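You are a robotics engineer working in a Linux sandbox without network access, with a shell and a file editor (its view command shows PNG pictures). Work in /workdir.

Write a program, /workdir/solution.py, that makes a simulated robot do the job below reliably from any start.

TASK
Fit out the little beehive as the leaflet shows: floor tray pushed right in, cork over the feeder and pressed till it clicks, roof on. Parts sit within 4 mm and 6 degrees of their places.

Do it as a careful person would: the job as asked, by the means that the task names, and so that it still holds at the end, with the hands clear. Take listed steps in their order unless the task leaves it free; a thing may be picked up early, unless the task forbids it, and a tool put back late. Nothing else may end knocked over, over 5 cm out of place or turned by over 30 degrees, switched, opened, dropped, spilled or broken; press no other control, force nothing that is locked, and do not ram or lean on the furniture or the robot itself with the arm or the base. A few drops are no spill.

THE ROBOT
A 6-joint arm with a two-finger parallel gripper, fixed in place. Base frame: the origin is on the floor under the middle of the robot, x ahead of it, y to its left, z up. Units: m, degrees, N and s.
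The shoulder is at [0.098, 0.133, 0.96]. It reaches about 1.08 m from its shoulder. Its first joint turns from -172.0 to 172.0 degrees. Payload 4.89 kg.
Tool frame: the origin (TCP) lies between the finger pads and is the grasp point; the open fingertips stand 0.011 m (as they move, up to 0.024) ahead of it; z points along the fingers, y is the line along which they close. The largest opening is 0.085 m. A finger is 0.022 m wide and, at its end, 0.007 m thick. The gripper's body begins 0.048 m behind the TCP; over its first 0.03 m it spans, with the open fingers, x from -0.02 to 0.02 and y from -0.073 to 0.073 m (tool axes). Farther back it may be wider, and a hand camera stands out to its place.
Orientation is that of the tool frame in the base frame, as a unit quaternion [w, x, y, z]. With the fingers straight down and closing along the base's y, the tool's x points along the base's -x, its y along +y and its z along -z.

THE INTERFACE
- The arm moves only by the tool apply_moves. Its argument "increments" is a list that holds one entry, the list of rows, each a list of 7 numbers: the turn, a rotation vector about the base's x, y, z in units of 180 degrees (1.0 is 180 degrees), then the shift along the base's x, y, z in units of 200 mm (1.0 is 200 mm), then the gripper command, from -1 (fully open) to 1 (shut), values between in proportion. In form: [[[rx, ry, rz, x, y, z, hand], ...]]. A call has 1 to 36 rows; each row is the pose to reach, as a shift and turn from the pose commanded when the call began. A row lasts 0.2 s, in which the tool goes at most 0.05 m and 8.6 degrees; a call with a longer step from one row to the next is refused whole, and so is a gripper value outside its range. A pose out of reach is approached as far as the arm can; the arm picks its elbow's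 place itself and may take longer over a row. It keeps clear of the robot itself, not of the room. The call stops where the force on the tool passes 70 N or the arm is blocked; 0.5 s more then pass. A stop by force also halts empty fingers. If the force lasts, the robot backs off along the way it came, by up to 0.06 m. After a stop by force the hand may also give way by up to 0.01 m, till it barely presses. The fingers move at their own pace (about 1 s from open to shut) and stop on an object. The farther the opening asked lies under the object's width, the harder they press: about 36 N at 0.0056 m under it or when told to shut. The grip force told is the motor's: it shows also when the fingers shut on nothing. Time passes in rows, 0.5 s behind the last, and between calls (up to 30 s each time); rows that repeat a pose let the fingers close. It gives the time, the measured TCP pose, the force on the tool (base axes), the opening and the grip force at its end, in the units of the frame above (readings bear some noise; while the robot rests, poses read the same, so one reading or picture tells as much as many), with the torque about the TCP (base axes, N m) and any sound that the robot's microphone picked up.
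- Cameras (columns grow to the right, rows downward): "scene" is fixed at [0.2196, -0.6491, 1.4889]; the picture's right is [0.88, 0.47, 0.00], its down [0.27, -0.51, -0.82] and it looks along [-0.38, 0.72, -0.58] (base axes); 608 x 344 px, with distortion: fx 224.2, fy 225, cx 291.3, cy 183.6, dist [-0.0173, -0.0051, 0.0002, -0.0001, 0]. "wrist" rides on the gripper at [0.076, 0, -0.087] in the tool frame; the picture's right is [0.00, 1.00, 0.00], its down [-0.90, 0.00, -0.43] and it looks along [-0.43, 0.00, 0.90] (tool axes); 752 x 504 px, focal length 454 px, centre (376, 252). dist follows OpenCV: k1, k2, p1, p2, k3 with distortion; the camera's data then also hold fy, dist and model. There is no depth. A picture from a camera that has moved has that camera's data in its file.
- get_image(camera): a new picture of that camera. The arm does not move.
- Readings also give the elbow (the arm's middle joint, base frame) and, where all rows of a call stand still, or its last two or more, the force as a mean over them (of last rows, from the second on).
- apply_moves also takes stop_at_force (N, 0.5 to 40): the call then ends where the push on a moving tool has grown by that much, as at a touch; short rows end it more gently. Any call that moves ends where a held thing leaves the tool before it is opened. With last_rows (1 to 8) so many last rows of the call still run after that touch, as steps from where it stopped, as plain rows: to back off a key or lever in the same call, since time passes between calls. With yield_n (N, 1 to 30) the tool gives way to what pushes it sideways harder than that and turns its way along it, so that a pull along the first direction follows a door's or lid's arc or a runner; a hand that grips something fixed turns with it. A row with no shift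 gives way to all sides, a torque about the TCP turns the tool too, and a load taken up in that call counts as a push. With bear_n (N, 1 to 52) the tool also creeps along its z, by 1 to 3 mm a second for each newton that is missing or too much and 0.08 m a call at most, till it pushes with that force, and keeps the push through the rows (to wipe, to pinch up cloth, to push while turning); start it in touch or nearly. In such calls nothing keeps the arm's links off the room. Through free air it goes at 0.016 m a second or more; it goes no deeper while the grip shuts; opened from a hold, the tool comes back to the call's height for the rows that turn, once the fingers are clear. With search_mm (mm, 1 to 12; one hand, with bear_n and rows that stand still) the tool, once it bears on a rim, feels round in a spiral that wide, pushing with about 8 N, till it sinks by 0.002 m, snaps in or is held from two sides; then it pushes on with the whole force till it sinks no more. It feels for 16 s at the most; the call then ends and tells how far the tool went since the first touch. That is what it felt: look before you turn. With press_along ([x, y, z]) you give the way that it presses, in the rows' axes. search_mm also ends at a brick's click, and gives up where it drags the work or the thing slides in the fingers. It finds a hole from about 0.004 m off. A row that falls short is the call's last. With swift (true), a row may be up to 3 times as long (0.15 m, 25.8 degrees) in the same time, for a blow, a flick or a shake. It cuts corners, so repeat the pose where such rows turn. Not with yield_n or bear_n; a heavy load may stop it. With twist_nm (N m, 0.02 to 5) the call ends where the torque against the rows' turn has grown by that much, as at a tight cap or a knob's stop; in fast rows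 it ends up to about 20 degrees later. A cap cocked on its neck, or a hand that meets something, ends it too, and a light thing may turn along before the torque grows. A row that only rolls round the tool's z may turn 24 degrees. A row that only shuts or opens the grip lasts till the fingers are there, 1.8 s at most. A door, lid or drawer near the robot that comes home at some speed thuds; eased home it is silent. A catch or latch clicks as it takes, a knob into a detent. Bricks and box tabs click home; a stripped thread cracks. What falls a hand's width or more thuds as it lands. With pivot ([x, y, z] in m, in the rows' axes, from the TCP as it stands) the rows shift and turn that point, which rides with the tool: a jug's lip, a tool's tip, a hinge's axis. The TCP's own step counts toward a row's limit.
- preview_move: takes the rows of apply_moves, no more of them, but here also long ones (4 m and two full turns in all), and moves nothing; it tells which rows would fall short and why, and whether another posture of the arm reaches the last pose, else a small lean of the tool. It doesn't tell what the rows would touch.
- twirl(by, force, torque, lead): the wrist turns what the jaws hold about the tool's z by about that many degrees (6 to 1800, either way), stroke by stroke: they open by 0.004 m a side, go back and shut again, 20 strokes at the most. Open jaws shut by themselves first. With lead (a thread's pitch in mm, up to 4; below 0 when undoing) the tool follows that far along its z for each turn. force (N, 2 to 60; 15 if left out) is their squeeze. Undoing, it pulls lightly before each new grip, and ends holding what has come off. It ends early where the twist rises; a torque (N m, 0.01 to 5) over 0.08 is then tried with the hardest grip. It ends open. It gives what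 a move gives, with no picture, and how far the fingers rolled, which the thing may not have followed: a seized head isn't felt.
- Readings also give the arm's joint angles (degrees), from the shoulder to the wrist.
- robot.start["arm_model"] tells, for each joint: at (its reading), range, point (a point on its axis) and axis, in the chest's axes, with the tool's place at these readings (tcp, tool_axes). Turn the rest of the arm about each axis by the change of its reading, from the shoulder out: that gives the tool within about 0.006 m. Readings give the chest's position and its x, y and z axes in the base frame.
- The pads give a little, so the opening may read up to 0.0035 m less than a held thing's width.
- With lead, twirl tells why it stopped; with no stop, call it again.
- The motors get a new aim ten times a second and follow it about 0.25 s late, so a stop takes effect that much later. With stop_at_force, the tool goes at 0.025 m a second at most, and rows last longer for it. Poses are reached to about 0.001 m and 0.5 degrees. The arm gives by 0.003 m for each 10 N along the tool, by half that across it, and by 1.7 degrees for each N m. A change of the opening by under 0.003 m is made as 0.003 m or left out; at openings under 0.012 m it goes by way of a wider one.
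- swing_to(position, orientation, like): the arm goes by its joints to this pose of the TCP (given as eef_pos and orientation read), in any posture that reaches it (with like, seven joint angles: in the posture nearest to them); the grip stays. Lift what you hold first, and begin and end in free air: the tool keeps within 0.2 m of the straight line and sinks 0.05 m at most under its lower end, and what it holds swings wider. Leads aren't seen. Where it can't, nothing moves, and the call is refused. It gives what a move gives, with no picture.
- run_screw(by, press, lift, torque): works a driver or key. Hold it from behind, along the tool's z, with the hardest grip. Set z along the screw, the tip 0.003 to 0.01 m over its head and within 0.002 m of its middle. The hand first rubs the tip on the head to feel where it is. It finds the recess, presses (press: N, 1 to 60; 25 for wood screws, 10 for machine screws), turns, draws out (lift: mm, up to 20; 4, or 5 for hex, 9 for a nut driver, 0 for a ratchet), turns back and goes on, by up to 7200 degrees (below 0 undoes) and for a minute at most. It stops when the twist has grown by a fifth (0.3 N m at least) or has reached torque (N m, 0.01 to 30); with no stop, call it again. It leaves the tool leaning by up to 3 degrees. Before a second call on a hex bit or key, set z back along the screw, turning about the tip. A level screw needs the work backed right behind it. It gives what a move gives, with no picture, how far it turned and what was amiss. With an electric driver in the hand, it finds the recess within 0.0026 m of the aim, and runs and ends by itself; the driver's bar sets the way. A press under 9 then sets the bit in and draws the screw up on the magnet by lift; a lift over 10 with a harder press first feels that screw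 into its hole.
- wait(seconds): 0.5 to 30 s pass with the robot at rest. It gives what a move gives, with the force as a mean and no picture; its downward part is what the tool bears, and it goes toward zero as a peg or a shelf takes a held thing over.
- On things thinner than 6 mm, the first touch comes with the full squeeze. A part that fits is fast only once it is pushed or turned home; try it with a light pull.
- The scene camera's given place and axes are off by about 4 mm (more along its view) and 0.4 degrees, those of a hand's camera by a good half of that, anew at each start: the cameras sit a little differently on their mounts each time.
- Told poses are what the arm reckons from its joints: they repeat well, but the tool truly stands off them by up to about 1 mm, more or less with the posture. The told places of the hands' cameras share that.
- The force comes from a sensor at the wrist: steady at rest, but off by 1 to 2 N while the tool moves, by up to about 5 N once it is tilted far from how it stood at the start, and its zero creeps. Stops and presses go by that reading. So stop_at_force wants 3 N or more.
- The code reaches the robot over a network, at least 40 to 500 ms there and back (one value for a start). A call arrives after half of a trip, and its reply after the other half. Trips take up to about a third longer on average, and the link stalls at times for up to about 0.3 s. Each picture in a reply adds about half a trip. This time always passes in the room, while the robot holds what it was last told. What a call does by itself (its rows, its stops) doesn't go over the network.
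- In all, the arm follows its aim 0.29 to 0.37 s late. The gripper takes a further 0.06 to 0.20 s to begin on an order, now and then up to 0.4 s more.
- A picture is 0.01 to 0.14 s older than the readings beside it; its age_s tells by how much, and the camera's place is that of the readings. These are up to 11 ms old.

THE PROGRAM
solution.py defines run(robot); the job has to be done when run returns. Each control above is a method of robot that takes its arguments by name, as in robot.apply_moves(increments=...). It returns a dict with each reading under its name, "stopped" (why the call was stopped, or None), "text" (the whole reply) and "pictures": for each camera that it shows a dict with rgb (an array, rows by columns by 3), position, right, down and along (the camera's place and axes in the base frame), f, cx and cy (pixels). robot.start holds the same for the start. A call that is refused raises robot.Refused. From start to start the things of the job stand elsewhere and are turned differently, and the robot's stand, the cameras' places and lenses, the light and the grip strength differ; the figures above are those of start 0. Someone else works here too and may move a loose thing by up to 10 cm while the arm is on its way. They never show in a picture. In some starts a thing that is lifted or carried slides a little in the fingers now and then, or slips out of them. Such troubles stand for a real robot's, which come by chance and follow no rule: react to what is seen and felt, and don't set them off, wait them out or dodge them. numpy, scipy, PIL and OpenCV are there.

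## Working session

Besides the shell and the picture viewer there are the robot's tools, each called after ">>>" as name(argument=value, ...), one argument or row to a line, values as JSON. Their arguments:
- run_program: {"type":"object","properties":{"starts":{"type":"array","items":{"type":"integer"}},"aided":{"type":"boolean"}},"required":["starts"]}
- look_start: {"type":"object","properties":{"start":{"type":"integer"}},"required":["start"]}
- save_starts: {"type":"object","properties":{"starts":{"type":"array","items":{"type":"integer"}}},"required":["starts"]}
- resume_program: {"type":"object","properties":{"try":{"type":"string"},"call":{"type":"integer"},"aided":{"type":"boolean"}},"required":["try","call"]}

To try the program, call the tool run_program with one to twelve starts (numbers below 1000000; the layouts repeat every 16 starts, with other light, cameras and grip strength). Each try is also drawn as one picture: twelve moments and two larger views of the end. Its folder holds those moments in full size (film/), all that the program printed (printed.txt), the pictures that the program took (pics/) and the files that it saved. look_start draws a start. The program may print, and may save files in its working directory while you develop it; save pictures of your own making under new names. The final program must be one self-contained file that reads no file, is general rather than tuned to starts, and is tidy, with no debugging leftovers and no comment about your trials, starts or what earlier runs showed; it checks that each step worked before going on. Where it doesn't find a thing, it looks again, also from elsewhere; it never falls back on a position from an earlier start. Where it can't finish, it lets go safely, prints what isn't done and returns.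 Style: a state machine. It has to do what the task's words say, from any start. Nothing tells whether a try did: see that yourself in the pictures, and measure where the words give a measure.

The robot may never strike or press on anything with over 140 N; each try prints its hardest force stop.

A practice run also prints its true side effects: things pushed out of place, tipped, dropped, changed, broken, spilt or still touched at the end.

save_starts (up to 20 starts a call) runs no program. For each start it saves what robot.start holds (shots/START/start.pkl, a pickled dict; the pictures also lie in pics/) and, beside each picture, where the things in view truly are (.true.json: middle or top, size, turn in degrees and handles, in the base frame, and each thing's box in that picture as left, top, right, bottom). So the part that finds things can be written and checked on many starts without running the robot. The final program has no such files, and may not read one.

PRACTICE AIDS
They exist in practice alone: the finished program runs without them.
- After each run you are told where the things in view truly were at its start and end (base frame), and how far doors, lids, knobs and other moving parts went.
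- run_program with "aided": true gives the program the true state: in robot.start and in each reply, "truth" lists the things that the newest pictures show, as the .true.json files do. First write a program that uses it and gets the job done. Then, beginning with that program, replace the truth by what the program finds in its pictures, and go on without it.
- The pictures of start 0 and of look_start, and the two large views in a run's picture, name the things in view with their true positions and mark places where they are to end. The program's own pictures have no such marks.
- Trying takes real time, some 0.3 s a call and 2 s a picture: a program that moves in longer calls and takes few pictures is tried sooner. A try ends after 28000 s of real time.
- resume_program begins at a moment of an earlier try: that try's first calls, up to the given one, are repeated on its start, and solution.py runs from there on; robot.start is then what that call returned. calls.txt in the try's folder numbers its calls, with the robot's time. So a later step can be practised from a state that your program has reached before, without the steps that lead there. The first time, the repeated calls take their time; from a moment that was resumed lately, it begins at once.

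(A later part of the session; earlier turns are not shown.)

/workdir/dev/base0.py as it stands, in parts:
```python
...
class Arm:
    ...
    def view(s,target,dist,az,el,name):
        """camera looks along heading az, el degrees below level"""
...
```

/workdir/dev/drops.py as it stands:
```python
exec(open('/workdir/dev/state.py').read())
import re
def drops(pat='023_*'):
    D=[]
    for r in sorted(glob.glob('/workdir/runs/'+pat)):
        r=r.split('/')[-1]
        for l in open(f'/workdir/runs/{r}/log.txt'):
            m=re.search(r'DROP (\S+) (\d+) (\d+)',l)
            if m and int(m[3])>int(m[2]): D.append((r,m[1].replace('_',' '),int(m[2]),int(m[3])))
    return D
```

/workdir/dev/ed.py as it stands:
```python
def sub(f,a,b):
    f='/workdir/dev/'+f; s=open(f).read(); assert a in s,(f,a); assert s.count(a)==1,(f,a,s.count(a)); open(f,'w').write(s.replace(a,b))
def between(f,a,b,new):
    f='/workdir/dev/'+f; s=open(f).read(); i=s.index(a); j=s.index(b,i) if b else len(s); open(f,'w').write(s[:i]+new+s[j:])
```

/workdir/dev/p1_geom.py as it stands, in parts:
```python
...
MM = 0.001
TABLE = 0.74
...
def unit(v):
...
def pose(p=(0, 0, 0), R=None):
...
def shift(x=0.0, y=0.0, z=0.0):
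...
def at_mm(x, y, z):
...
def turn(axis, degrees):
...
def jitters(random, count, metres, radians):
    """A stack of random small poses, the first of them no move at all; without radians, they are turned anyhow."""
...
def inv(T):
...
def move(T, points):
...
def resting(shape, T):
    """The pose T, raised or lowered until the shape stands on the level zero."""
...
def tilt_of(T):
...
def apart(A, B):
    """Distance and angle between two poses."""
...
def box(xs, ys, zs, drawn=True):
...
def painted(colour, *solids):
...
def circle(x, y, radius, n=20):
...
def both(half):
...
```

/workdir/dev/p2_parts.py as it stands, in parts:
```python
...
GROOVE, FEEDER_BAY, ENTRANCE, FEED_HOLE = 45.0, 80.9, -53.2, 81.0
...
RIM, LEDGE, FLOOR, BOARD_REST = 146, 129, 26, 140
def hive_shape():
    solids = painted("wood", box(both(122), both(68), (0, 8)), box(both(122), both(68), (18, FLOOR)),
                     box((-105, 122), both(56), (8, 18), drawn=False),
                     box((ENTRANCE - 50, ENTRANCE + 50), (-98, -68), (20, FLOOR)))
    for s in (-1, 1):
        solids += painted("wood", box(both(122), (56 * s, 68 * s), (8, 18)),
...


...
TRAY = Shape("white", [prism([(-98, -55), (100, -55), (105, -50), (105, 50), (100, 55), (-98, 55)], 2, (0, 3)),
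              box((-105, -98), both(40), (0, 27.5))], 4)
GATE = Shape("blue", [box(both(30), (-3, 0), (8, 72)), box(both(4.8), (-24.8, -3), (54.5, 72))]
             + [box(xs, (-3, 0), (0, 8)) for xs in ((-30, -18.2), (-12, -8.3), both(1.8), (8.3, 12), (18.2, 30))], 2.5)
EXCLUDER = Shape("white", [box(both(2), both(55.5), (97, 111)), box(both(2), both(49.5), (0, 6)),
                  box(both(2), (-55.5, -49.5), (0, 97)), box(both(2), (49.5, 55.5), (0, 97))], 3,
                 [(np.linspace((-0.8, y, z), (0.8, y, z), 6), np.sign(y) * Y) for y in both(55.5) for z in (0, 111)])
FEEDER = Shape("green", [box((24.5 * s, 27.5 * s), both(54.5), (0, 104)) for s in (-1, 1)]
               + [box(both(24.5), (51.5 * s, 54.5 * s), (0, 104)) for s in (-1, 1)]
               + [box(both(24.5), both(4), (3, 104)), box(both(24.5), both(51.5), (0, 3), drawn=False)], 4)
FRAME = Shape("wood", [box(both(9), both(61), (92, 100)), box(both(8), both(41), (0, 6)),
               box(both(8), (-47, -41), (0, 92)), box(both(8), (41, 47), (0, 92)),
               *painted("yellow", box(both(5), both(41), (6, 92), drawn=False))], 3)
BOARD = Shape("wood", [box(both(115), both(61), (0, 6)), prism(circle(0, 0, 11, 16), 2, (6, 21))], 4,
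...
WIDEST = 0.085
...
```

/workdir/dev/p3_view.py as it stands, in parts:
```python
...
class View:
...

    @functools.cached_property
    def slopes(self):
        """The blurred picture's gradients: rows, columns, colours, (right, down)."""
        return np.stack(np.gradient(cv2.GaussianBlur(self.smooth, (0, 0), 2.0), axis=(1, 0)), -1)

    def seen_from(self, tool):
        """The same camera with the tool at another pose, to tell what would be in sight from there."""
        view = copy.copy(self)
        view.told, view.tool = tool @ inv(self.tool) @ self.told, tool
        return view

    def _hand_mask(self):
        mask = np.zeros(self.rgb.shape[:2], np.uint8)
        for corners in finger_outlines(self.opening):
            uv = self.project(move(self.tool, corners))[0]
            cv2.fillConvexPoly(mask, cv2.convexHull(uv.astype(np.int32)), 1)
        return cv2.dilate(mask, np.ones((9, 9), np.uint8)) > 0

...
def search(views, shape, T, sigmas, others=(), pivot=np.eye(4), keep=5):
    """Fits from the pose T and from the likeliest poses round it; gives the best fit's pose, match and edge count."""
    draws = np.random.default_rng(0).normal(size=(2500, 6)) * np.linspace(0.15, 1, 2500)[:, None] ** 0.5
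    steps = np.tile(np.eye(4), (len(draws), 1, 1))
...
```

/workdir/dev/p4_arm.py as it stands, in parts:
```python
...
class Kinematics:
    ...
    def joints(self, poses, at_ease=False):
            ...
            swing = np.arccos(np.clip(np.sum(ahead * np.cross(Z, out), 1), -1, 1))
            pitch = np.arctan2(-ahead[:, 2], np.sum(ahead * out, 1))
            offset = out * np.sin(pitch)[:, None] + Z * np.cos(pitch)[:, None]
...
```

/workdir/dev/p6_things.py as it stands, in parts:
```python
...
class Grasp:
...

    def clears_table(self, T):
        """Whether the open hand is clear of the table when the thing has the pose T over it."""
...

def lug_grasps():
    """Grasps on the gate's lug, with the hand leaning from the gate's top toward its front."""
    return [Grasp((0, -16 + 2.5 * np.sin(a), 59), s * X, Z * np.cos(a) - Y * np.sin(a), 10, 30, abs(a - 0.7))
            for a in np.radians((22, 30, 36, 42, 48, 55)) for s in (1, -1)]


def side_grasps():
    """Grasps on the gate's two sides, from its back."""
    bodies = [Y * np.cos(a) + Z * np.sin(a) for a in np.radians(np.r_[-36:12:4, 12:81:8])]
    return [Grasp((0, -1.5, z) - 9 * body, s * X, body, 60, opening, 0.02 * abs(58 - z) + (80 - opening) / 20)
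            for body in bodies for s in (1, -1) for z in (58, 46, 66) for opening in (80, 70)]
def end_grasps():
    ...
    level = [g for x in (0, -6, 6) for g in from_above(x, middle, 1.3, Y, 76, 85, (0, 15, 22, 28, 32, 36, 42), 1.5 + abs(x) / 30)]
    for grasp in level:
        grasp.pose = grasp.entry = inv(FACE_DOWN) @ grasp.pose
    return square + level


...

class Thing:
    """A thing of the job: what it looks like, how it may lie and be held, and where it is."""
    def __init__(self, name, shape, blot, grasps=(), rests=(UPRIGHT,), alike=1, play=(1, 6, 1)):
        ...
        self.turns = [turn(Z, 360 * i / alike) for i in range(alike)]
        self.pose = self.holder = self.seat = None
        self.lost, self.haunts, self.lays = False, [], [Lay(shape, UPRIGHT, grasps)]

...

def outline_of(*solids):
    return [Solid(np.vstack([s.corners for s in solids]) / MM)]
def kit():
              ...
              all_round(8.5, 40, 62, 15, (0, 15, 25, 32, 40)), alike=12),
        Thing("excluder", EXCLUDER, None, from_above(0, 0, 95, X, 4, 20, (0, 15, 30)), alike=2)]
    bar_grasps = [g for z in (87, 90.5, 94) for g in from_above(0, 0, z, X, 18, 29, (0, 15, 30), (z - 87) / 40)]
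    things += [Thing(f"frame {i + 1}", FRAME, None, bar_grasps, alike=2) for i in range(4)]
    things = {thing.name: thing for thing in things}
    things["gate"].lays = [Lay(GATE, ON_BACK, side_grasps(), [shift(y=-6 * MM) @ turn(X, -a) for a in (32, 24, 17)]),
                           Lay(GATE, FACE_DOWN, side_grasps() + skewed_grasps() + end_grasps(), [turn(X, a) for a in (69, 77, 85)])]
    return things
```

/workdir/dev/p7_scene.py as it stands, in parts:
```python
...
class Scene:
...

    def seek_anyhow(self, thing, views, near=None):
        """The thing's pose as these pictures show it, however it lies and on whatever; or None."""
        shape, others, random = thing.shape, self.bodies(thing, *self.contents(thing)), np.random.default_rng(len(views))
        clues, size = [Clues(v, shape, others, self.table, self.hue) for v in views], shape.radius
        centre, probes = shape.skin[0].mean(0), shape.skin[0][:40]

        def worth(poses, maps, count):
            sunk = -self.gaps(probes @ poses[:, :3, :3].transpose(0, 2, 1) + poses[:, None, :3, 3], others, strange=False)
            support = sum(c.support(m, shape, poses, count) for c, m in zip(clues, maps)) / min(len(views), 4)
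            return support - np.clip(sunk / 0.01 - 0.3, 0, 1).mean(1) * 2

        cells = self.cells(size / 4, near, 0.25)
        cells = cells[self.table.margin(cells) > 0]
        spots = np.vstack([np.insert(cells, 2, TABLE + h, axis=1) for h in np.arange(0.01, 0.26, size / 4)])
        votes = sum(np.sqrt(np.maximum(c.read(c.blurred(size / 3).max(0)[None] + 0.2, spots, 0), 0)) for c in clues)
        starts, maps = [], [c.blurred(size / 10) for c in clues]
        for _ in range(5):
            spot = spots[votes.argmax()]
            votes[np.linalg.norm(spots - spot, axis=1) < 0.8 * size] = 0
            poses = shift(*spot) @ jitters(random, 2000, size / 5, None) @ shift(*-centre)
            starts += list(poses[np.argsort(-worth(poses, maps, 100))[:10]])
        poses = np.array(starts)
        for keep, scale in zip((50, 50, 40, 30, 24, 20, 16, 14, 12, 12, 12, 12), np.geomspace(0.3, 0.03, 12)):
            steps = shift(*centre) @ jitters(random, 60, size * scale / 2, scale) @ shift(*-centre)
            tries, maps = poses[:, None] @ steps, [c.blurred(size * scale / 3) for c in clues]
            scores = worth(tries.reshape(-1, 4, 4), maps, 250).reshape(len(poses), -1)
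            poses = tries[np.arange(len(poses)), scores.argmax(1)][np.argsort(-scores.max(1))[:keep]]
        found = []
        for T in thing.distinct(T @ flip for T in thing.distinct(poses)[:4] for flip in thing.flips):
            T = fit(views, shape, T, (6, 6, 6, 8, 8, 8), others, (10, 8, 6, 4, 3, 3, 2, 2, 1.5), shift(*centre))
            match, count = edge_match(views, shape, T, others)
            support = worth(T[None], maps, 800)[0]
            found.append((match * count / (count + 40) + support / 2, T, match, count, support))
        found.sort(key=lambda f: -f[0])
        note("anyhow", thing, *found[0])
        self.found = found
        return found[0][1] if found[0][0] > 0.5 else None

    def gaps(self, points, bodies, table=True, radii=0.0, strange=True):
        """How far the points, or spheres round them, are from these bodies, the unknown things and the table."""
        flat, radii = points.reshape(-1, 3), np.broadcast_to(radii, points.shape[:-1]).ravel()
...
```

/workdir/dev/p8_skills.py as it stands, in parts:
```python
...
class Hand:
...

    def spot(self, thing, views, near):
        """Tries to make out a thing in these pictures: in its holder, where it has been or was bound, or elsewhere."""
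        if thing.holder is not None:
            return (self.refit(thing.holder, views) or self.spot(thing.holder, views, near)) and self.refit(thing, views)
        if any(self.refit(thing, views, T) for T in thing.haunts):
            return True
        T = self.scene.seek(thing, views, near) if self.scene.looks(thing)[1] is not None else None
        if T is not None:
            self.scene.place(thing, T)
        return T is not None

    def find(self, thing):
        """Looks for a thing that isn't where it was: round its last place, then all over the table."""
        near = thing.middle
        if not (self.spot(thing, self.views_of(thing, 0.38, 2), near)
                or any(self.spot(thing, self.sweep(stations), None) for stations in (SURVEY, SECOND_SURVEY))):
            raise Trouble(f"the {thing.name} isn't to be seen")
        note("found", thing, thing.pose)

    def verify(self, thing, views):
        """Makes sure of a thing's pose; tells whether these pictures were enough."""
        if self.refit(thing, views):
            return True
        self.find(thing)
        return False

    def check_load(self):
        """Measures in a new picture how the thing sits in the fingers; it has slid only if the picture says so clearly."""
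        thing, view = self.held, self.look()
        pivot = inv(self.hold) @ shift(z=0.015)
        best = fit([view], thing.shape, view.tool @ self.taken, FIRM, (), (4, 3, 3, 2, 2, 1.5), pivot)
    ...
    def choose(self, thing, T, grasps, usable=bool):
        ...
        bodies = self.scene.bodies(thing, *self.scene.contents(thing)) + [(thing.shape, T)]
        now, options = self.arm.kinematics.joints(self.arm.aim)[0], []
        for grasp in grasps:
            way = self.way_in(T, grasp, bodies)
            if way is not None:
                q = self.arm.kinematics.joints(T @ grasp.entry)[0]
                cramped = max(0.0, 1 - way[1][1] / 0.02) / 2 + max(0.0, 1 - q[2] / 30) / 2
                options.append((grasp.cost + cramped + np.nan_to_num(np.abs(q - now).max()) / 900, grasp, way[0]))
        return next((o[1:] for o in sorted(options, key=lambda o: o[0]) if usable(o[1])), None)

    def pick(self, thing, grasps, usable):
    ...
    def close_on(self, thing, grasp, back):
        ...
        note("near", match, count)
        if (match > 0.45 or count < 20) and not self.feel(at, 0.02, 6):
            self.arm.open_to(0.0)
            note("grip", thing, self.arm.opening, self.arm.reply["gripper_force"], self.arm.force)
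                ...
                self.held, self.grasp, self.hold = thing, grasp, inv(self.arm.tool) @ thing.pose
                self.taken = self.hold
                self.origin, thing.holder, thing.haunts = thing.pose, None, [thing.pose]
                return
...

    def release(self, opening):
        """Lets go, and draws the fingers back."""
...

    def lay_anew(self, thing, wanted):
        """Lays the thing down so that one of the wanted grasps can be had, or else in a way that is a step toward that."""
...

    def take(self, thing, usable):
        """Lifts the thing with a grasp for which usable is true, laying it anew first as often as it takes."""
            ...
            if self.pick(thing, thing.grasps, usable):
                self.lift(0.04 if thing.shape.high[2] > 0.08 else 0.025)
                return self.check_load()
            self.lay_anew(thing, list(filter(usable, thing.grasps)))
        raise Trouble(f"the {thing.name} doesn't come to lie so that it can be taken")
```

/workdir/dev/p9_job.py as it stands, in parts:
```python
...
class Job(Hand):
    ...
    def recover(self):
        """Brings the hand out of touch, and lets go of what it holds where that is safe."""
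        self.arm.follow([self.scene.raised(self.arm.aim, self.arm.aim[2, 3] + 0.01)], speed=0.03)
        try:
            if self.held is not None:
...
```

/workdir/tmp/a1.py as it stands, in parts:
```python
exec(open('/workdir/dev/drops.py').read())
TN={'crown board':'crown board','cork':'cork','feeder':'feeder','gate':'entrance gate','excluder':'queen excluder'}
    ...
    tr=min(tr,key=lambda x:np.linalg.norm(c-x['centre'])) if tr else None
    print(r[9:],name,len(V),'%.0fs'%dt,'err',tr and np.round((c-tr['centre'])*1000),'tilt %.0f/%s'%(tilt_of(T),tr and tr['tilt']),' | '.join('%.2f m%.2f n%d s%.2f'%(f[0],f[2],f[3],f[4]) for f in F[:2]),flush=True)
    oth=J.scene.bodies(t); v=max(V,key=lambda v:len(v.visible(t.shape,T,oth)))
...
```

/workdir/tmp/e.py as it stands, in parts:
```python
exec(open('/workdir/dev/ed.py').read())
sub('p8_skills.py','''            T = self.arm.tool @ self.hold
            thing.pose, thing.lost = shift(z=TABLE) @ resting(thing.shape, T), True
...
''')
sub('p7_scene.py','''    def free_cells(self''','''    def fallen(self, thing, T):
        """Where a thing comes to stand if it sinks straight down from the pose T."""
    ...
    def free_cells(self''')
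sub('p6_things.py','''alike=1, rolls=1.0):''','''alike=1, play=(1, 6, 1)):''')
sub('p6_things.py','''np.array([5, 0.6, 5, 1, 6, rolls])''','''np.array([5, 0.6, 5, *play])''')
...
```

View /workdir/tmp/o.png

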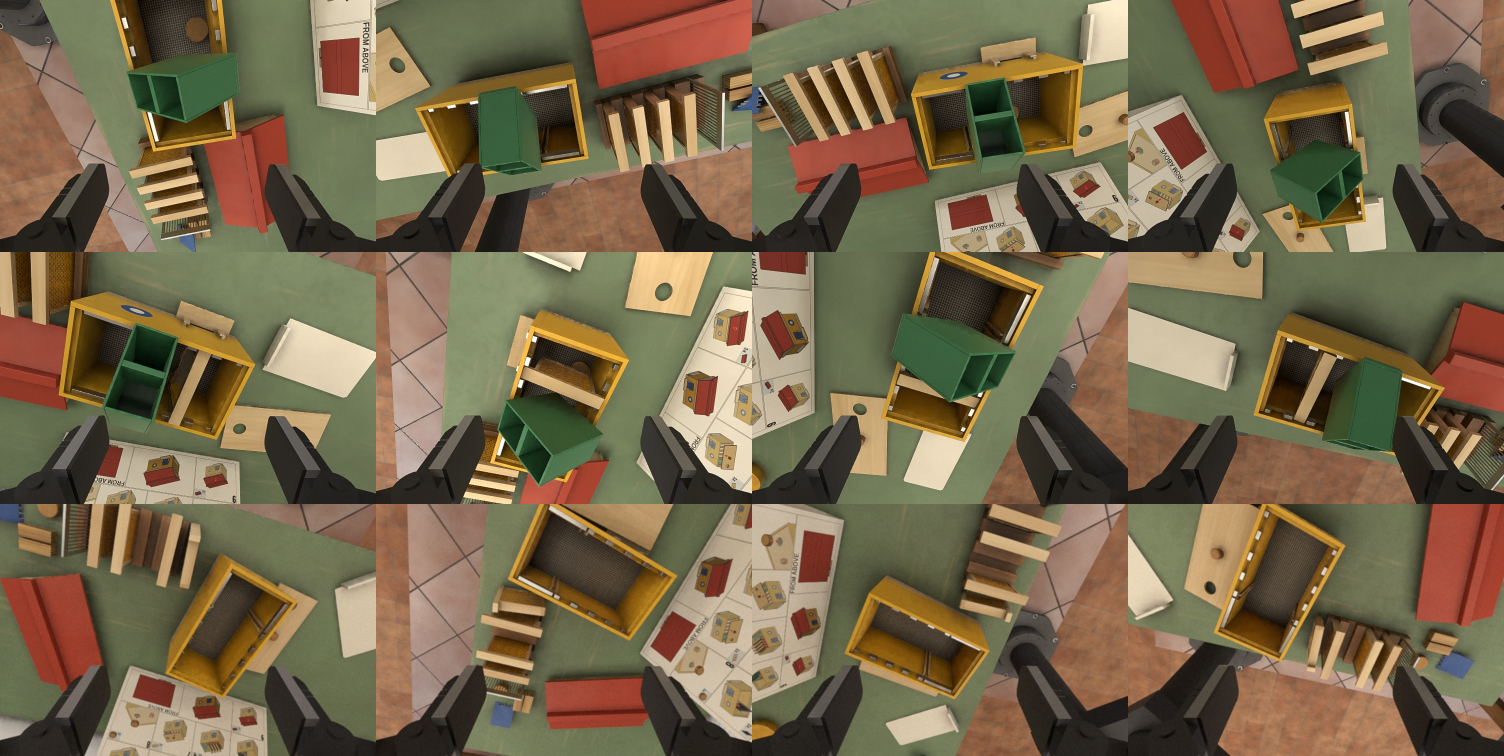

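```bash
cd /workdir; python3 - <<'E'
import sys; sys.path.insert(0,'/workdir/dev')
from ed import *
f='p2_parts.py'
sub(f,'''    solids = painted("wood", box(both(122), both(68), (0, 8)), box(both(122), both(68), (18, FLOOR)),
                     box((-105, 122), both(56), (8, 18), drawn=False),
                     box((ENTRANCE - 50, ENTRANCE + 50), (-98, -68), (20, FLOOR)))
''','''    solids = painted("wood", box(both(122), both(68), (0, 8)), box((ENTRANCE - 50, ENTRANCE + 50), (-98, -68), (20, FLOOR)))
    solids += painted("mesh", box(both(122), both(68), (18, FLOOR)), box((-105, 122), both(56), (8, 18), drawn=False))
''')
between('p7_scene.py','    def seek_anyhow','    def gaps(self','''    def seek_anyhow(self, thing, views, near=None):
        """The thing's pose as these pictures show it, however it lies and on whatever; or None."""
        shape, others, random = thing.shape, self.bodies(thing, *self.contents(thing)), np.random.default_rng(len(views))
        clues, size = [Clues(v, shape, others, self.table, self.hue) for v in views], shape.radius
        skin, centre = shape.skin[0], shift(*thing.centre)

        def worth(poses, maps, count):
            gaps = self.gaps(skin[:count // 5] @ poses[:, :3, :3].transpose(0, 2, 1) + poses[:, None, :3, 3], others, strange=False)
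            support = sum(c.support(m, shape, poses, count) for c, m in zip(clues, maps)) / min(len(views), 4)
            return support - 2 * np.clip(-gaps / 0.01 - 0.3, 0, 1).mean(1) - np.clip(gaps.min(1) / 0.2 - 0.05, 0, 1)

        def fitted(T, keep):
            T = fit(views, shape, T, (6, 6, 6, 8, 8, 8), others, (10, 8, 6, 4, 3, 3, 2, 2, 1.5), centre)
            T, match, count = search(views, shape, T, (3, 3, 3, 3, 3, 3), others, centre, keep)
            afloat = self.gaps(move(T, np.vstack([skin, shape.points])), others, strange=False).min()
            return match * count / (count + 40) + worth(T[None], maps, 800)[0] / 2 - np.clip(afloat / 0.03 - 0.08, 0, 0.2), T, match, count, afloat

        cells = self.cells(size / 4, near, 0.25)
        cells = cells[self.table.margin(cells) > 0]
        spots = np.vstack([np.insert(cells, 2, TABLE + h, axis=1) for h in np.arange(0.01, 0.26, size / 4)])
        votes = sum(np.sqrt(np.maximum(c.read(c.blurred(size / 4).max(0)[None] + 0.2, spots, 0), 0)) for c in clues)
        starts, maps = [], [c.blurred(size / 10) for c in clues]
        for _ in range(8):
            spot = spots[votes.argmax()]
            votes[np.linalg.norm(spots - spot, axis=1) < 0.7 * size] = 0
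            poses = shift(*spot) @ jitters(random, 2500, size / 3, None) @ inv(centre)
            starts += list(poses[np.argsort(-worth(poses, maps, 100))[:10]])
        poses = np.array(starts)
        for keep, scale in zip(np.geomspace(80, 12, 14), np.geomspace(0.3, 0.025, 14)):
            tries = poses[:, None] @ centre @ jitters(random, 60, size * scale / 2, scale) @ inv(centre)
            maps = [c.blurred(size * scale / 3) for c in clues]
            scores = worth(tries.reshape(-1, 4, 4), maps, 250).reshape(len(poses), -1)
            poses = np.array(thing.distinct(tries[np.arange(len(poses)), scores.argmax(1)][np.argsort(-scores.max(1))])[:int(keep)])
        found = sorted((fitted(T, 0) for T in poses), key=lambda f: -f[0])
        found += [fitted(T, 4) for T in thing.distinct(f[1] @ flip for f in found[:2] for flip in thing.flips)]
        found.sort(key=lambda f: -f[0])
        note("anyhow", thing, *found[0])
        self.found = found
        return found[0][1] if found[0][0] > 0.5 else None

''')
between('p6_things.py','    @functools.cached_property\n    def flips','def outline_of','''    @functools.cached_property
    def flips(self):
        """Quarter and half turns after which the thing takes up much the same room."""
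        size = self.shape.high - self.shape.low
        turns = [R for R in Rotation.create_group("O").as_matrix() if np.allclose(np.abs(R @ size), size, rtol=0.25)]
        return self.distinct(shift(*self.centre) @ pose(R=R) @ shift(*-self.centre) for R in turns)

    def distinct(self, poses):
        """The poses, without those in which the thing would look the same as in an earlier one."""
        kept, marks = [], np.c_[self.centre + 0.035 * np.eye(3), np.ones(3)].T
        for T in poses:
            if not kept or np.abs((np.array(kept)[:, None] - T @ np.array(self.turns)) @ marks).max((2, 3)).min() > 0.012:
                kept.append(T)
        return kept


''')
sub('p6_things.py','''        self.pose = self.holder = self.seat = None
''','''        self.centre = blot.middle if shape in (GATE, CORK, BOARD) else shape.middle
        self.pose = self.holder = self.seat = None
''')
sub('p3_view.py','''    draws = np.random.default_rng(0).normal(size=(2500, 6)) * np.linspace(0.15, 1, 2500)[:, None] ** 0.5''','''    count = 2500 if keep else 1
    draws = np.random.default_rng(0).normal(size=(count, 6)) * np.linspace(0.15, 1, count)[:, None] ** 0.5''')
E
sed -i "s/m%.2f n%d s%.2f'%(f\[0\],f\[2\],f\[3\],f\[4\])/m%.2f n%d f%.0f'%(f[0],f[2],f[3],f[4]*1000)/" tmp/a1.py
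export OMP_NUM_THREADS=1; (timeout 560 python3 tmp/a1.py o frame excl 44feeder > tmp/a.txt 2>&1 &  timeout 560 python3 tmp/a1.py o1 33crown cork gate 34feeder 37feeder > tmp/b.txt 2>&1; wait); cat tmp/a.txt tmp/b.txt
```

```text
33 frame 2 3 11s err [-2. -2.  2.] tilt 61/58 0.94 m0.55 n859 f-4 | 0.90 m0.55 n859 f-4
33 frame 4 4 12s err [0. 0. 2.] tilt 180/180 0.69 m0.59 n727 f2 | 0.60 m0.50 n792 f-6
34 frame 2 3 9s err [ 1. -1.  3.] tilt 91/90 0.91 m0.57 n661 f1 | 0.88 m0.57 n655 f-0
35 excluder 4 12s err [0. 0. 2.] tilt 94/91 1.11 m0.58 n1110 f-0 | 1.07 m0.58 n1110 f-0
36 frame 2 4 13s err [-1. -1. 11.] tilt 91/0 0.47 m0.38 n928 f-0 | 0.46 m0.50 n897 f6
36 frame 4 4 13s err [-5. -0.  9.] tilt 67/67 0.82 m0.46 n1117 f-1 | 0.78 m0.46 n1116 f-2
37 frame 4 4 12s err [ 1. -3.  1.] tilt 10/8 0.76 m0.69 n626 f-1 | 0.58 m0.50 n650 f-3
39 frame 1 4 14s err [ 1.  1. -0.] tilt 40/84 0.72 m0.49 n968 f-3 | 0.71 m0.50 n968 f-3
39 frame 3 4 12s err [-1.  1.  1.] tilt 0/0 0.79 m0.68 n806 f1 | 0.79 m0.68 n806 f1
42 frame 2 4 11s err [ 1. -0.  3.] tilt 81/82 0.64 m0.53 n821 f3 | 0.59 m0.49 n839 f-9
43 frame 1 4 11s err [0. 0. 0.] tilt 0/0 0.78 m0.61 n965 f0 | 0.77 m0.61 n965 f0
43 frame 4 4 17s err [ 17. -30.  22.] tilt 98/90 0.59 m0.41 n990 f-5 | 0.59 m0.38 n941 f-5
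44 feeder 4 9s err [ 3.  0. -3.] tilt 91/91 0.86 m0.52 n445 f-3 | 0.86 m0.48 n559 f-3
45 frame 1 4 12s err [-0. -1.  0.] tilt 18/19 0.65 m0.56 n888 f-1 | 0.63 m0.54 n897 f-1
45 frame 3 3 9s err [-1. -1.  3.] tilt 89/89 0.99 m0.54 n835 f1 | 0.96 m0.54 n835 f1
33 crown board 4 12s err [-1. -1.  1.] tilt 0/0 1.49 m0.82 n933 f1 | 1.49 m0.82 n933 f1
33 cork 1 3s err [ 1.  0. -2.] tilt 0/0 0.92 m0.93 n52 f-2 | 0.91 m0.89 n52 f2
34 feeder 4 10s err [ 0. -0.  0.] tilt 0/0 0.89 m0.70 n932 f0 | 0.82 m0.64 n618 f-0
34 cork 4 5s err [-0. -1. -1.] tilt 1/0 1.03 m0.69 n177 f-0 | 1.03 m0.69 n182 f-0
35 cork 4 4s err [-0.  1. -1.] tilt 2/0 1.01 m0.67 n189 f-1 | 1.00 m0.66 n188 f-1
36 cork 4 4s err [-3. -1.  2.] tilt 4/0 0.85 m0.49 n175 f1 | 0.85 m0.49 n175 f1
37 feeder 4 14s err [1. 1. 1.] tilt 48/47 0.98 m0.66 n852 f0 | 0.86 m0.54 n598 f1
37 cork 4 7s err [ 210. -335.   74.] tilt 40/0 0.28 m0.43 n131 f-2 | 0.26 m0.44 n105 f-2
39 gate 3 10s err [-1.  1.  2.] tilt 99/98 1.09 m0.58 n380 f-2 | 1.09 m0.58 n381 f-2
42 gate 4 13s err [ 1.  0. -1.] tilt 91/90 1.34 m0.74 n665 f-1 | 1.34 m0.74 n665 f-1
43 gate 4 14s err [ 0. -1.  1.] tilt 63/64 1.21 m0.67 n601 f-1 | 1.20 m0.67 n601 f-1
44 cork 4 5s err [ 1. -1. -2.] tilt 6/0 0.89 m0.51 n190 f-3 | 0.89 m0.52 n190 f-3
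45 gate 4 12s err [-1. -1.  1.] tilt 119/118 0.99 m0.66 n481 f0 | 0.99 m0.66 n481 f0
```

```bash
cd /workdir; cp -r dev tmp/dev_before_rescue; python3 - <<'E'
import sys; sys.path.insert(0,'/workdir/dev')
from ed import *
f='p6_things.py'
between(f,'    def clears_table','def lug_grasps','''    def moved(self, T, cost=0.0):
        """The like grasp at another place of the thing."""
        grasp = copy.copy(self)
        grasp.pose, grasp.entry, grasp.cost = T @ self.pose, T @ self.entry, self.cost + cost
        return grasp

    def clears_table(self, T):
        """Whether the open hand is clear of the table when the thing has the pose T over it."""
        spheres = hand_spheres(self.opening)
        return (move(T @ self.pose, spheres[:, :3])[:, 2] > spheres[:, 3]).all()


class Lay:
    """A way to lay a thing on the table.

    How it comes to rest, the grasps to use, the poses in which it may be let go, and the lay to follow, if any.
    """

    def __init__(self, shape, rest, grasps, releases=None, then=None):
        centring = shift(*-move(rest, shape.middle)[:2])
        self.rest, self.grasps, self.then = centring @ resting(shape, rest), grasps, then
        self.releases = [centring @ resting(shape, T) for T in releases or [rest]]


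def propped(shape, rest, angles):
    """Poses on one edge, from which the shape falls into the pose rest."""
    corners = move(rest, shape.corners)
    edges = [(shift(*(out * (corners @ out).max())), np.cross(Z, out)) for out in (X, -X, Y, -Y)]
    return [edge @ turn(axis, angle) @ inv(edge) @ resting(shape, rest) for angle in angles for edge, axis in edges]


def from_above(x, y, z, closing, width, opening, leans=(0, 15, 30, 42, 52), cost=0.0, inset=0.0):
    """Grasps down to the height z, upright or leaning, with the camera on either side.

    Leaning fingers are set farther in by the inset, to keep their lower corners over the place.
    """
    side = np.cross(closing, Z)
    return [Grasp((x, y, z + 11 * np.sin(abs(a))) - side * inset * np.sin(a), s * np.array(closing),
                  Z * np.cos(a) + side * np.sin(a), width, opening, cost + abs(a))
            for a in np.radians(sorted({*leans, *(-a for a in leans)})) for s in (1, -1)]


def all_round(z, width, opening, step, leans):
    return [g for a in np.radians(np.arange(0, 180, step))
            for g in from_above(0, 0, z, (np.cos(a), np.sin(a), 0), width, opening, leans, inset=9)]


def edge_grasps(ys, zs, width, opening, depth=14):
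    """Grasps across x on the four edges of a slab that spans these ys and zs (mm)."""
    grasps, halves = [], np.array([ys[1] - ys[0], zs[1] - zs[0]]) / 2
    for quarter in range(4):
        along, out = np.roll(halves, quarter)
        T = at_mm(0, np.mean(ys), np.mean(zs)) @ turn(X, 90 * quarter)
        grasps += [g.moved(T) for y in np.array((-1, -0.5, 0, 0.5, 1)) * (along - 12)
                   for g in from_above(0, y, out - depth, X, width, opening, (0, 22, 45, 62), 0.5 + abs(y) / 80, 9)]
    return grasps


def frame_lug_grasps():
    """Grasps on the ends of a frame's top bar, from one of its faces."""
    grasps = [Grasp((11 * np.sin(abs(a)) - 7, 48.5 + 11 * np.cos(a) - 20 * min(np.sin(a), 0), 96), s * Z,
                    X * np.cos(a) + Y * np.sin(a), 8, 21, 1 + abs(a)) for a in np.radians((0, 20, 35, 50, -12)) for s in (1, -1)]
    grasps += [g.askew(Y, a) for g in grasps for a in (-20, 20)]
    upturned = shift(z=0.096) @ turn(X, 180) @ shift(z=-0.096)
    return [g.moved(A @ B) for g in grasps for A in (UPRIGHT, turn(Z, 180)) for B in (UPRIGHT, upturned)]


''')
sub(f,'''    for grasp in level:
        grasp.pose = grasp.entry = inv(FACE_DOWN) @ grasp.pose
    return square + level
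''','''    return square + [g.moved(inv(FACE_DOWN)) for g in level]
''')
sub(f,'''self.lost, self.haunts, self.lays = False, [], [Lay(shape, UPRIGHT, grasps)]''','''self.lost, self.haunts, self.lays = False, [], lays_of(shape, grasps)''')
between(f,'    things["gate"].lays = [','    return things','')
sub(f,'''class Thing:''','''def lays_of(shape, grasps):
    """The ways to lay a thing anew when it lies so that none of its grasps can be had, the most direct first."""
    if shape is GATE:
        plate = [g.moved(at_mm(0, -1.5, 0) @ turn(Z, 90)) for g in edge_grasps(both(30), (0, 72), 3, 18)]
        anyhow = side_grasps() + end_grasps() + plate
        back = Lay(GATE, ON_BACK, side_grasps(), [shift(y=-6 * MM) @ turn(X, -a) for a in (32, 24, 17)])
        return [back, Lay(GATE, FACE_DOWN, side_grasps() + skewed_grasps() + end_grasps(), [turn(X, a) for a in (69, 77, 85)], back),
                Lay(GATE, ON_BACK, anyhow, propped(GATE, ON_BACK, (15, 35, 55))),
                Lay(GATE, FACE_DOWN, anyhow, propped(GATE, turn(X, 90), (35, 55)), back)]
    if shape is FRAME:
        bars = edge_grasps(both(47), (0, 100), 17, 30)
        standing = Lay(FRAME, UPRIGHT, bars + frame_lug_grasps())
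        return [standing, Lay(FRAME, turn(Y, 90), bars + frame_lug_grasps(), [turn(Y, 90)] + propped(FRAME, turn(Y, 90), (35, 55)), standing)]
    if shape is FEEDER:
        across = edge_grasps(both(54.5), (0, 104), 55, 76, 24) + from_above(0, 0, 84, Y, 8, 32, inset=13)
        standing = Lay(FEEDER, UPRIGHT, across)
        return [standing, Lay(FEEDER, turn(X, 90), across, then=standing)]
    if shape is CORK:
        rim = [g.moved(shift(z=0.013) @ turn(g.pose[:3, 1], 90) @ shift(z=-0.013)) for g in all_round(5, 40, 62, 15, (0, 20))]
        across = all_round(3, 40, 62, 15, (0, 20, 35, 48)) + rim + [g.moved(shift(z=0.019) @ turn(X, 180)) for g in all_round(1.5, 40, 62, 15, (0, 20, 35, 44))]
        standing = Lay(CORK, UPRIGHT, across, [turn(X, a) for a in (0, 20, 40, 55)])
        return [standing, Lay(CORK, turn(X, 90), across, then=standing)]
    if shape is BOARD:
        return [Lay(BOARD, UPRIGHT, all_round(7.5, 22, 44, 22.5, (0, 15, 30, 45)))]
    if shape is TRAY:
        return [Lay(TRAY, UPRIGHT, [g for y in (0, -25, 25) for g in from_above(-101.5, y, 5.5, X, 7, 26, cost=abs(y) / 30)])]
    if shape is ROOF:
        return [Lay(ROOF, UPRIGHT, [g for x in (0, -30, 30) for g in from_above(x, 0, 61, Y, 20, 42, cost=abs(x) / 20)])]
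    return []


class Thing:''')
sub(f,'def lays_of(shape, grasps):','@functools.cache\ndef lays_of(shape):')
sub(f,'lays_of(shape, grasps)','lays_of(shape)')
sub(f,'''    bar_grasps = [g for z in (87, 90.5, 94) for g in from_above(0, 0, z, X, 18, 29, (0, 15, 30), (z - 87) / 40)]
''','''    bar_grasps = [g for z in (87, 90.5, 94) for y in (0, -24, 24)
                  for g in from_above(0, y, z, X, 18, 29, (0, 15, 30, 42), (z - 87) / 40 + abs(y) / 30)]
''')
sub(f,'''Thing("excluder", EXCLUDER, None, from_above(0, 0, 95, X, 4, 20, (0, 15, 30)), alike=2)]''','''Thing("excluder", EXCLUDER, None,
              [g for y in (0, -20, 20, -36, 36) for g in from_above(0, y, 95, X, 4, 20, cost=abs(y) / 30)], alike=2)]''')

f='p8_skills.py'
between(f,'    def lay_anew','    def take','''    def landings(self, thing, wanted):
        """For each lay of the thing, a function that tells for a grasp where to let go and where the thing will rest.

        It is to rest where one of the wanted grasps can be had, or one for the lay to follow.
        """
        spots, others = self.free_spots(thing, self.scene.things["hive"].middle), self.scene.bodies(thing)

        @functools.cache
        def serving(lay):
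            return list(itertools.islice((g for g in sorted(lay.grasps, key=lambda g: g.cost) if landing(lay, g)), 60))

        @functools.cache
        def suits(lay, i):
            T = spots[i] @ lay.rest
            return self.scene.is_free(thing.shape, T, others) and self.choose(thing, T, wanted if lay.then is None else serving(lay.then))

        @functools.cache
        def landing(lay, grasp):
            for T in (T @ alike for T in lay.releases for alike in thing.turns):
                if grasp.clears_table(T):
                    within = ~np.isnan(self.arm.kinematics.joints(np.array(spots) @ T @ grasp.pose, True)[:, 0])
                    for i in np.flatnonzero(within):
                        if self.can_leave(thing, grasp, spots[i] @ T) and suits(lay, i):
                            return spots[i] @ T, spots[i] @ lay.rest
            return None

        return [(lay, functools.partial(landing, lay)) for lay in thing.lays]

    def lay_anew(self, thing, wanted):
        """Lays the thing down so that one of the wanted grasps can be had, or else in a way that is a step toward that."""
        for lay, landing in self.landings(thing, wanted):
            if self.pick(thing, lay.grasps, landing):
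                T, after = landing(self.grasp)
                note("lay", thing, thing.lays.index(lay), T)
                self.draw_out()
                self.set_down(T)
                self.release(min(self.grasp.opening + 15 * MM, WIDEST))
                thing.pose, thing.haunts = after, [after]
                self.verify(thing, self.views_of(thing, 0.2 + thing.shape.radius))
                return
        raise Trouble(f"the {thing.name} can't be taken")

''')
sub(f,'''                self.lift(0.04 if thing.shape.high[2] > 0.08 else 0.025)
                return self.check_load()
''','''                return self.draw_out()
''')
sub(f,'''    def release(self''','''    def draw_out(self):
        """Lifts what is held until it is clear of all else, by the way that grazes least, and looks at the hold."""
        start, bodies, options = self.arm.aim, self.scene.bodies(self.held), []
        lengths = np.arange(0, 0.2, 0.005)[:, None]
        slants = [unit((x, y, z)) for z in (2, 0.7) for x, y in circle(0, 0, 1, 8)]
        for direction, upright in itertools.product([Z, -start[:3, 2], *slants], (0.025, 0)):
            offsets = np.minimum(lengths, upright) * Z + np.maximum(lengths - upright, 0) * direction
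            way = np.array([shift(*offset) @ start for offset in offsets])
            room = self.scene.clearances(way, self.arm.opening, bodies, self.load)
            end = np.argmax((room[:, 2] > 0.015) & (offsets[:, 2] > 0.024) | (lengths[:, 0] == lengths.max()))
            if self.arm.kinematics.reaches(way[:end + 1], at_ease=False):
                grazing = np.maximum(np.minimum(room[0], 0) - room[:end + 1], 0).sum()
                options.append((lengths[end, 0] + 10 * grazing + 0.02 * (upright == 0), way[:end + 1]))
        way = min(options, key=lambda o: o[0], default=(0, [self.scene.raised(start, start[2, 3] + 0.03)]))[1]
        note("draw out", inv(shift(*start[:3, 3])) @ shift(*way[-1][:3, 3]))
        self.go(way, speed=0.025, stop_at_force=15)
        self.check_load()

    def release(self''')
between(f,'    def spot(self','    def verify','''    def spot(self, thing, views, near):
        """Tries to make out a thing in these pictures: in its holder, where it has been or was bound, or elsewhere."""
        if thing.holder is not None:
            if (self.refit(thing.holder, views) or self.spot(thing.holder, views, near)) and self.refit(thing, views):
                return True
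            thing.holder = None
        for other in self.scene.things.values():
            if other is not thing and other.pose is not None and other.holder is None and not other.lost:
                if sum(view.pixels(other.middle)[2] for view in views) > 1:
                    self.refit(other, views)
        guesses = [self.scene.seek(thing, views, near)] if self.scene.looks(thing)[1] is not None else []
        T = self.scene.seek_anyhow(thing, views, near, guesses + thing.haunts) if thing.grasps else guesses[0]
        if T is not None:
            self.scene.place(thing, T)
        return T is not None

    def find(self, thing):
        """Looks for a thing that isn't where it was: round its last place, then all over the table; then from close by."""
        near, thing.lost = thing.middle, True
        views = self.views_of(thing, 0.38, 4)
        if not (self.spot(thing, views, near)
                or any(self.spot(thing, self.sweep(stations), None) for stations in (SURVEY, SECOND_SURVEY))):
            raise Trouble(f"the {thing.name} isn't to be seen")
        thing.haunts = [thing.pose]
        if not self.spot(thing, views + self.views_of(thing, 0.17 + thing.shape.radius, 3), thing.middle):
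            thing.lost = True
            raise Trouble(f"the {thing.name} can't be made out")
        note("found", thing, thing.pose)

''')
sub(f,'''        if (match > 0.45 or count < 20) and not self.feel(at, 0.02, 6):
''','''        if (match > 0.4 or count < 20) and (not self.feel(at, 0.02, 6) or apart(self.arm.tool, at)[0] < 2.5 * MM):
''')
f='p7_scene.py'
sub(f,'def seek_anyhow(self, thing, views, near=None):','def seek_anyhow(self, thing, views, near, guesses):')
sub(f,'for T in poses), key=lambda f: -f[0])','for T in (*poses, *guesses) if T is not None), key=lambda f: -f[0])')
f='p9_job.py'
sub(f,'''        self.arm.follow([self.scene.raised(self.arm.aim, self.arm.aim[2, 3] + 0.01)], speed=0.03)
''','''        rise = 0.01 if self.held is not None else 0.12
        self.arm.follow([self.scene.raised(self.arm.aim, min(self.arm.aim[2, 3] + rise, TABLE + 0.35))], speed=0.04)
''')
E
cat > tmp/g1.py <<'E'
exec(open('/workdir/dev/drops.py').read())
sel=[d for d in drops(os.environ.get('PAT','023_*')) if any(a in d[1] or a in d[0]+d[1] for a in sys.argv[1:])]
for r,name,a,b in sel:
    f=f'/workdir/tmp/found_{r}_{name}.pkl'
    if not os.path.exists(f): continue
    J=restore(r,b-1); t=J.things[name]; t.pose=ld(f); t.holder=None
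    for o in [d[1] for d in drops(r) if d[2]<a]: J.things[o].pose=None
    t0=time.time(); res=None
    c=J.choose(t,t.pose,t.grasps)
    if c: res='direct %.2f'%c[0].cost
    else:
        for i,(lay,landing) in enumerate(J.landings(t,t.grasps)):
            c=J.choose(t,t.pose,lay.grasps,landing)
            if c: res='lay %d cost %.2f w %.0f at %s'%(i,c[0].cost,c[0].width*1000,landing(c[0])[0][:2,3]); break
    print(r[9:],name,'tilt %.0f z %.0f'%(tilt_of(t.pose),(t.middle[2]-TABLE)*1000),res,'%.0fs'%(time.time()-t0),flush=True)
E
export OMP_NUM_THREADS=1; (timeout 560 python3 tmp/g1.py frame excl > tmp/a.txt 2>&1 &  timeout 560 python3 tmp/g1.py board cork gate feeder > tmp/b.txt 2>&1; wait); cat tmp/a.txt tmp/b.txt
```

```text
33 frame 2 tilt 61 z 41 lay 1 cost 2.67 w 8 at [0.555  0.4267] 9s
33 frame 4 tilt 180 z 52 lay 1 cost 0.50 w 17 at [0.5568 0.5466] 9s
34 frame 2 tilt 91 z 12 None 0s
35 excluder tilt 94 z 31 None 0s
36 frame 2 tilt 1 z 57 None 1s
36 frame 4 tilt 67 z 51 lay 0 cost 1.35 w 8 at [0.28 0.38] 1s
37 frame 4 tilt 10 z 95 direct 0.00 1s
39 frame 1 tilt 40 z 48 direct 0.26 0s
39 frame 3 tilt 0 z 159 direct 0.00 1s
42 frame 2 tilt 81 z 57 direct 0.44 0s
43 frame 1 tilt 0 z 50 direct 0.00 1s
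43 frame 4 tilt 98 z 31 None 0s
45 frame 1 tilt 18 z 69 lay 0 cost 3.02 w 8 at [0.52 0.11] 1s
45 frame 3 tilt 89 z 16 lay 1 cost 1.00 w 8 at [0.4167 0.535 ] 12s
33 crown board tilt 0 z 158 direct 0.00 0s
33 cork tilt 0 z 84 direct 0.26 0s
34 feeder tilt 0 z 52 direct 0.00 0s
34 cork tilt 1 z 9 direct 0.00 1s
35 cork tilt 2 z 9 direct 0.00 0s
36 crown board tilt 2 z 17 direct 0.00 0s
36 cork tilt 4 z 12 direct 0.26 1s
37 feeder tilt 48 z 161 direct 0.00 0s
39 crown board tilt 2 z 15 direct 0.00 0s
39 gate tilt 99 z 28 lay 1 cost 1.20 w 72 at [0.422 0.41 ] 4s
42 crown board tilt 15 z 26 direct 0.00 0s
42 gate tilt 91 z 12 None 0s
43 crown board tilt 0 z 11 direct 0.00 0s
43 gate tilt 63 z 11 lay 0 cost 0.00 w 60 at [0.541  0.3736] 1s
44 feeder tilt 91 z 29 None 0s
44 cork tilt 6 z 8 direct 0.00 2s
45 crown board tilt 2 z 15 direct 0.00 0s
45 gate tilt 119 z 29 None 0s
```

```bash
cd /workdir; cat > tmp/g2.py <<'E'
exec(open('/workdir/dev/drops.py').read())
import collections
sel=[d for d in drops(os.environ.get('PAT','023_*')) if any(a in d[1] or a in d[0]+d[1] for a in sys.argv[1:])]
for r,name,a,b in sel:
    f=f'/workdir/tmp/found_{r}_{name}.pkl'
    J=restore(r,b-1); t=J.things[name]; t.pose=ld(f); t.holder=None
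    for o in [d[1] for d in drops(r) if d[2]<a]: J.things[o].pose=None
    print(r,name,t.middle,'r',np.linalg.norm(t.middle[:2]-J.arm.kinematics.shoulder[:2]))
    for tag,G in [('goal',t.grasps)]+[(i,l.grasps) for i,l in enumerate(t.lays[:1])]:
        C=collections.Counter(); best=[]
        for g in G:
            at=(t.pose@g.entry)[None]
            if not g.clears_table(shift(z=-TABLE)@t.pose@g.entry@inv(g.pose)): C['table']+=1; continue
            if not J.arm.kinematics.reaches(at): C['reach']+=1; continue
            why=[o.name for o in J.things.values() if o.pose is not None and not (J.scene.room(at,g.opening,[o.body])>SNUG).all()]
            if not (J.scene.room(at,g.opening,[])>SNUG).all(): why=['strange/table']
            if not why: why=['ok' if J.way_in(t.pose,g,J.scene.bodies(t)+[t.body]) else 'way']
            C[','.join(why)]+=1
        print('  ',tag,dict(C))
    if t.shape is FRAME:
        lay,landing=J.landings(t,t.grasps)[0]; G=frame_lug_grasps()[:10]
        print([ (g.clears_table(lay.releases[0]),landing(g) is not None) for g in G])
E
python3 tmp/g2.py "34frame" "36frame 2" 42gate 44feeder 45gate "45frame 3"
```

```text
023_start34 frame 2 [0.6916 0.2025 0.7516] r 0.6632667295293171
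   goal {'table': 126}
   0 {'table': 367, 'hive,roof': 3, 'hive': 8, 'roof': 14, 'strange/table': 7, 'reach': 1}
[(np.True_, False), (np.True_, False), (np.True_, False), (np.True_, False), (np.True_, False), (np.True_, False), (np.True_, False), (np.True_, False), (np.True_, False), (np.True_, True)]
023_start36 frame 2 [0.6972 0.0405 0.797 ] r 0.6384909221162006
   goal {'hive': 126}
   0 {'hive,roof': 1, 'hive': 73, 'strange/table': 26, 'hive,frame 1,frame 2': 6, 'hive,frame 1': 16, 'hive,rack,frame 1': 1, 'table': 186, 'reach': 69, 'hive,frame 2': 2, 'hive,roof,frame 2': 4, 'excluder,frame 1,frame 3,frame 4': 2, 'frame 3': 1, 'frame 1,frame 3': 4, 'way': 2, 'frame 1,frame 3,frame 4': 4, 'frame 1': 3}
[(np.True_, False), (np.True_, False), (np.True_, False), (np.True_, False), (np.True_, False), (np.True_, False), (np.True_, False), (np.True_, False), (np.True_, False), (np.True_, True)]
023_start42 gate [0.8355 0.1001 0.7523] r 0.781975359138068
   goal {'table': 3, 'hive': 8, 'strange/table': 1}
   0 {'table': 252}
023_start44 feeder [0.6497 0.5542 0.7687] r 0.8093358507762741
   goal {'reach': 1, 'table': 5}
   0 {'table': 292, 'reach': 6}
023_start45 gate [0.612  0.157  0.7691] r 0.5738928101828116
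   goal {'table': 9, 'roof,rack,frame 2,frame 3': 2, 'rack,frame 2,frame 3,frame 4': 1}
   0 {'table': 252}
023_start45 frame 3 [0.7009 0.1782 0.7556] r 0.665226733606826
   goal {'table': 126}
   0 {'table': 343, 'rack,frame 2': 18, 'frame 2': 2, 'ok': 4, 'roof': 10, 'reach': 10, 'rack,frame 2,frame 3': 2, 'roof,frame 2': 2, 'hive,rack,frame 2,frame 3': 1, 'strange/table': 2, 'hive,rack': 4, 'frame 3': 2}
[(np.True_, False), (np.True_, False), (np.True_, False), (np.True_, False), (np.True_, False), (np.True_, False), (np.True_, False), (np.True_, False), (np.True_, False), (np.True_, True)]
```

```bash
cd /workdir; python3 - <<'E'
import sys; sys.path.insert(0,'/workdir/dev')
from ed import *
sub('p4_arm.py','pitch = np.arctan2(-ahead[:, 2], np.sum(ahead * out, 1))','pitch = np.pi / 2 - np.arctan2(np.sum(ahead * out, 1), -ahead[:, 2])')
f='p6_things.py'
sub(f,'''def lug_grasps():
    """Grasps on the gate's lug, with the hand leaning from the gate's top toward its front."""
    return [Grasp((0, -16 + 2.5 * np.sin(a), 59), s * X, Z * np.cos(a) - Y * np.sin(a), 10, 30, abs(a - 0.7))
            for a in np.radians((22, 30, 36, 42, 48, 55)) for s in (1, -1)]
''','''def lug_grasps():
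    """Grasps on the gate's lug, with the hand leaning from the gate's top toward its front."""
    return [Grasp((0, -16 + 2.5 * np.sin(a), 59), s * X, Z * np.cos(a) - Y * np.sin(a), 10, 30, abs(a - 0.7))
            for a in np.radians((22, 30, 36, 42, 48, 55)) for s in (1, -1)]


def with_skews(grasps, angles):
    """These grasps, and the same come to with the hand tipped toward one finger."""
    return grasps + [g.askew(g.pose[:3, 0], s * a) for a in angles for s in (1, -1) for g in grasps if g.cost < 1.4]
''')
sub(f,'''        anyhow = side_grasps() + end_grasps() + plate
''','''        lug = [g.moved(at_mm(0, 0, 63) @ turn(X, 90)) for g in from_above(0, 0, 6, X, 10, 26, inset=9)]
        anyhow = with_skews(lug + plate, (20,)) + side_grasps() + end_grasps()
''')
sub(f,'''        bars = edge_grasps(both(47), (0, 100), 17, 30)
        standing = Lay(FRAME, UPRIGHT, bars + frame_lug_grasps())
        return [standing, Lay(FRAME, turn(Y, 90), bars + frame_lug_grasps(), [turn(Y, 90)] + propped(FRAME, turn(Y, 90), (35, 55)), standing)]
''','''        anyhow = with_skews(edge_grasps(both(47), (0, 100), 17, 33), (14, 28)) + frame_lug_grasps()
        standing = Lay(FRAME, UPRIGHT, anyhow)
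        return [standing, Lay(FRAME, turn(Y, 90), anyhow, [turn(Y, 90)] + propped(FRAME, turn(Y, 90), (35, 55)), standing)]
''')
sub(f,'''[g for y in (0, -20, 20, -36, 36) for g in from_above(0, y, 95, X, 4, 20, cost=abs(y) / 30)], alike=2)]''','''with_skews([g for y in (0, -20, 20, -36, 36) for g in from_above(0, y, 95, X, 4, 20, cost=abs(y) / 30)], (14, 28)), alike=2)]''')
f='p8_skills.py'
sub(f,'''        now, options = self.arm.kinematics.joints(self.arm.aim)[0], []
        for grasp in grasps:
            way = self.way_in(T, grasp, bodies)
            if way is not None:
                q = self.arm.kinematics.joints(T @ grasp.entry)[0]
                cramped = max(0.0, 1 - way[1][1] / 0.02) / 2 + max(0.0, 1 - q[2] / 30) / 2
                options.append((grasp.cost + cramped + np.nan_to_num(np.abs(q - now).max()) / 900, grasp, way[0]))
        return next((o[1:] for o in sorted(options, key=lambda o: o[0]) if usable(o[1])), None)
''','''        joints = self.arm.kinematics.joints([self.arm.aim] + [T @ g.entry for g in grasps])
        costs = [g.cost for g in grasps] + np.maximum(1 - joints[1:, 2] / 30, 0) / 2 + np.abs(joints[1:] - np.nan_to_num(joints[0])).max(1) / 900
        best, choice = np.inf, None
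        for i in np.argsort(costs):
            if costs[i] < best and (way := self.way_in(T, grasps[i], bodies)) is not None:
                cost = costs[i] + max(0.0, 1 - way[1][1] / 0.02) / 2
                if cost < best and usable(grasps[i]):
                    best, choice = cost, (grasps[i], way[0])
        return choice
''')
sub(f,'''                self.taken = self.hold
''','''                self.taken = self.hold = self.hold if grasp.entry is grasp.pose else inv(grasp.pose)
''')
E
grep -n "askew" dev/p*.py; sed -n '/def check_load/,/self.hold = inv/p' dev/p8_skills.py
```

```text
dev/p6_things.py:18:    def askew(self, axis, degrees):
dev/p6_things.py:86:    grasps += [g.askew(Y, a) for g in grasps for a in (-20, 20)]
dev/p6_things.py:99:    return grasps + [g.askew(g.pose[:3, 0], s * a) for a in angles for s in (1, -1) for g in grasps if g.cost < 1.4]
dev/p6_things.py:121:    return [g.askew(FACE_DOWN[2, :3], a) for g in side_grasps() if g.opening > 0.075 for a in (-24, -16, -8, 8, 16, 24)]
    def check_load(self):
        """Measures in a new picture how the thing sits in the fingers; it has slid only if the picture says so clearly."""
        thing, view = self.held, self.look()
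        pivot = inv(self.hold) @ shift(z=0.015)
        best = fit([view], thing.shape, view.tool @ self.taken, FIRM, (), (4, 3, 3, 2, 2, 1.5), pivot)
        score, count = edge_match([view], thing.shape, best)
        note("hold", thing, best, score, count, inv(pivot) @ inv(self.taken) @ inv(view.tool) @ best @ pivot)
        for scale, start in ((1, self.hold), (1, inv(self.grasp.pose)), (2.5, self.hold), (2.5, None), (5, self.hold), (1, None)):
            T, match, count = search([view], thing.shape, best if start is None else view.tool @ start, scale * thing.play, (), pivot)
            if match > score + 0.05 and count > 20:
                note("slid", thing, match, count, inv(pivot) @ inv(self.taken) @ inv(view.tool) @ T @ pivot)
                best, score, self.taken = T, match, inv(view.tool) @ T
            if score > 0.7:
                break
        self.hold = inv(view.tool) @ best
```

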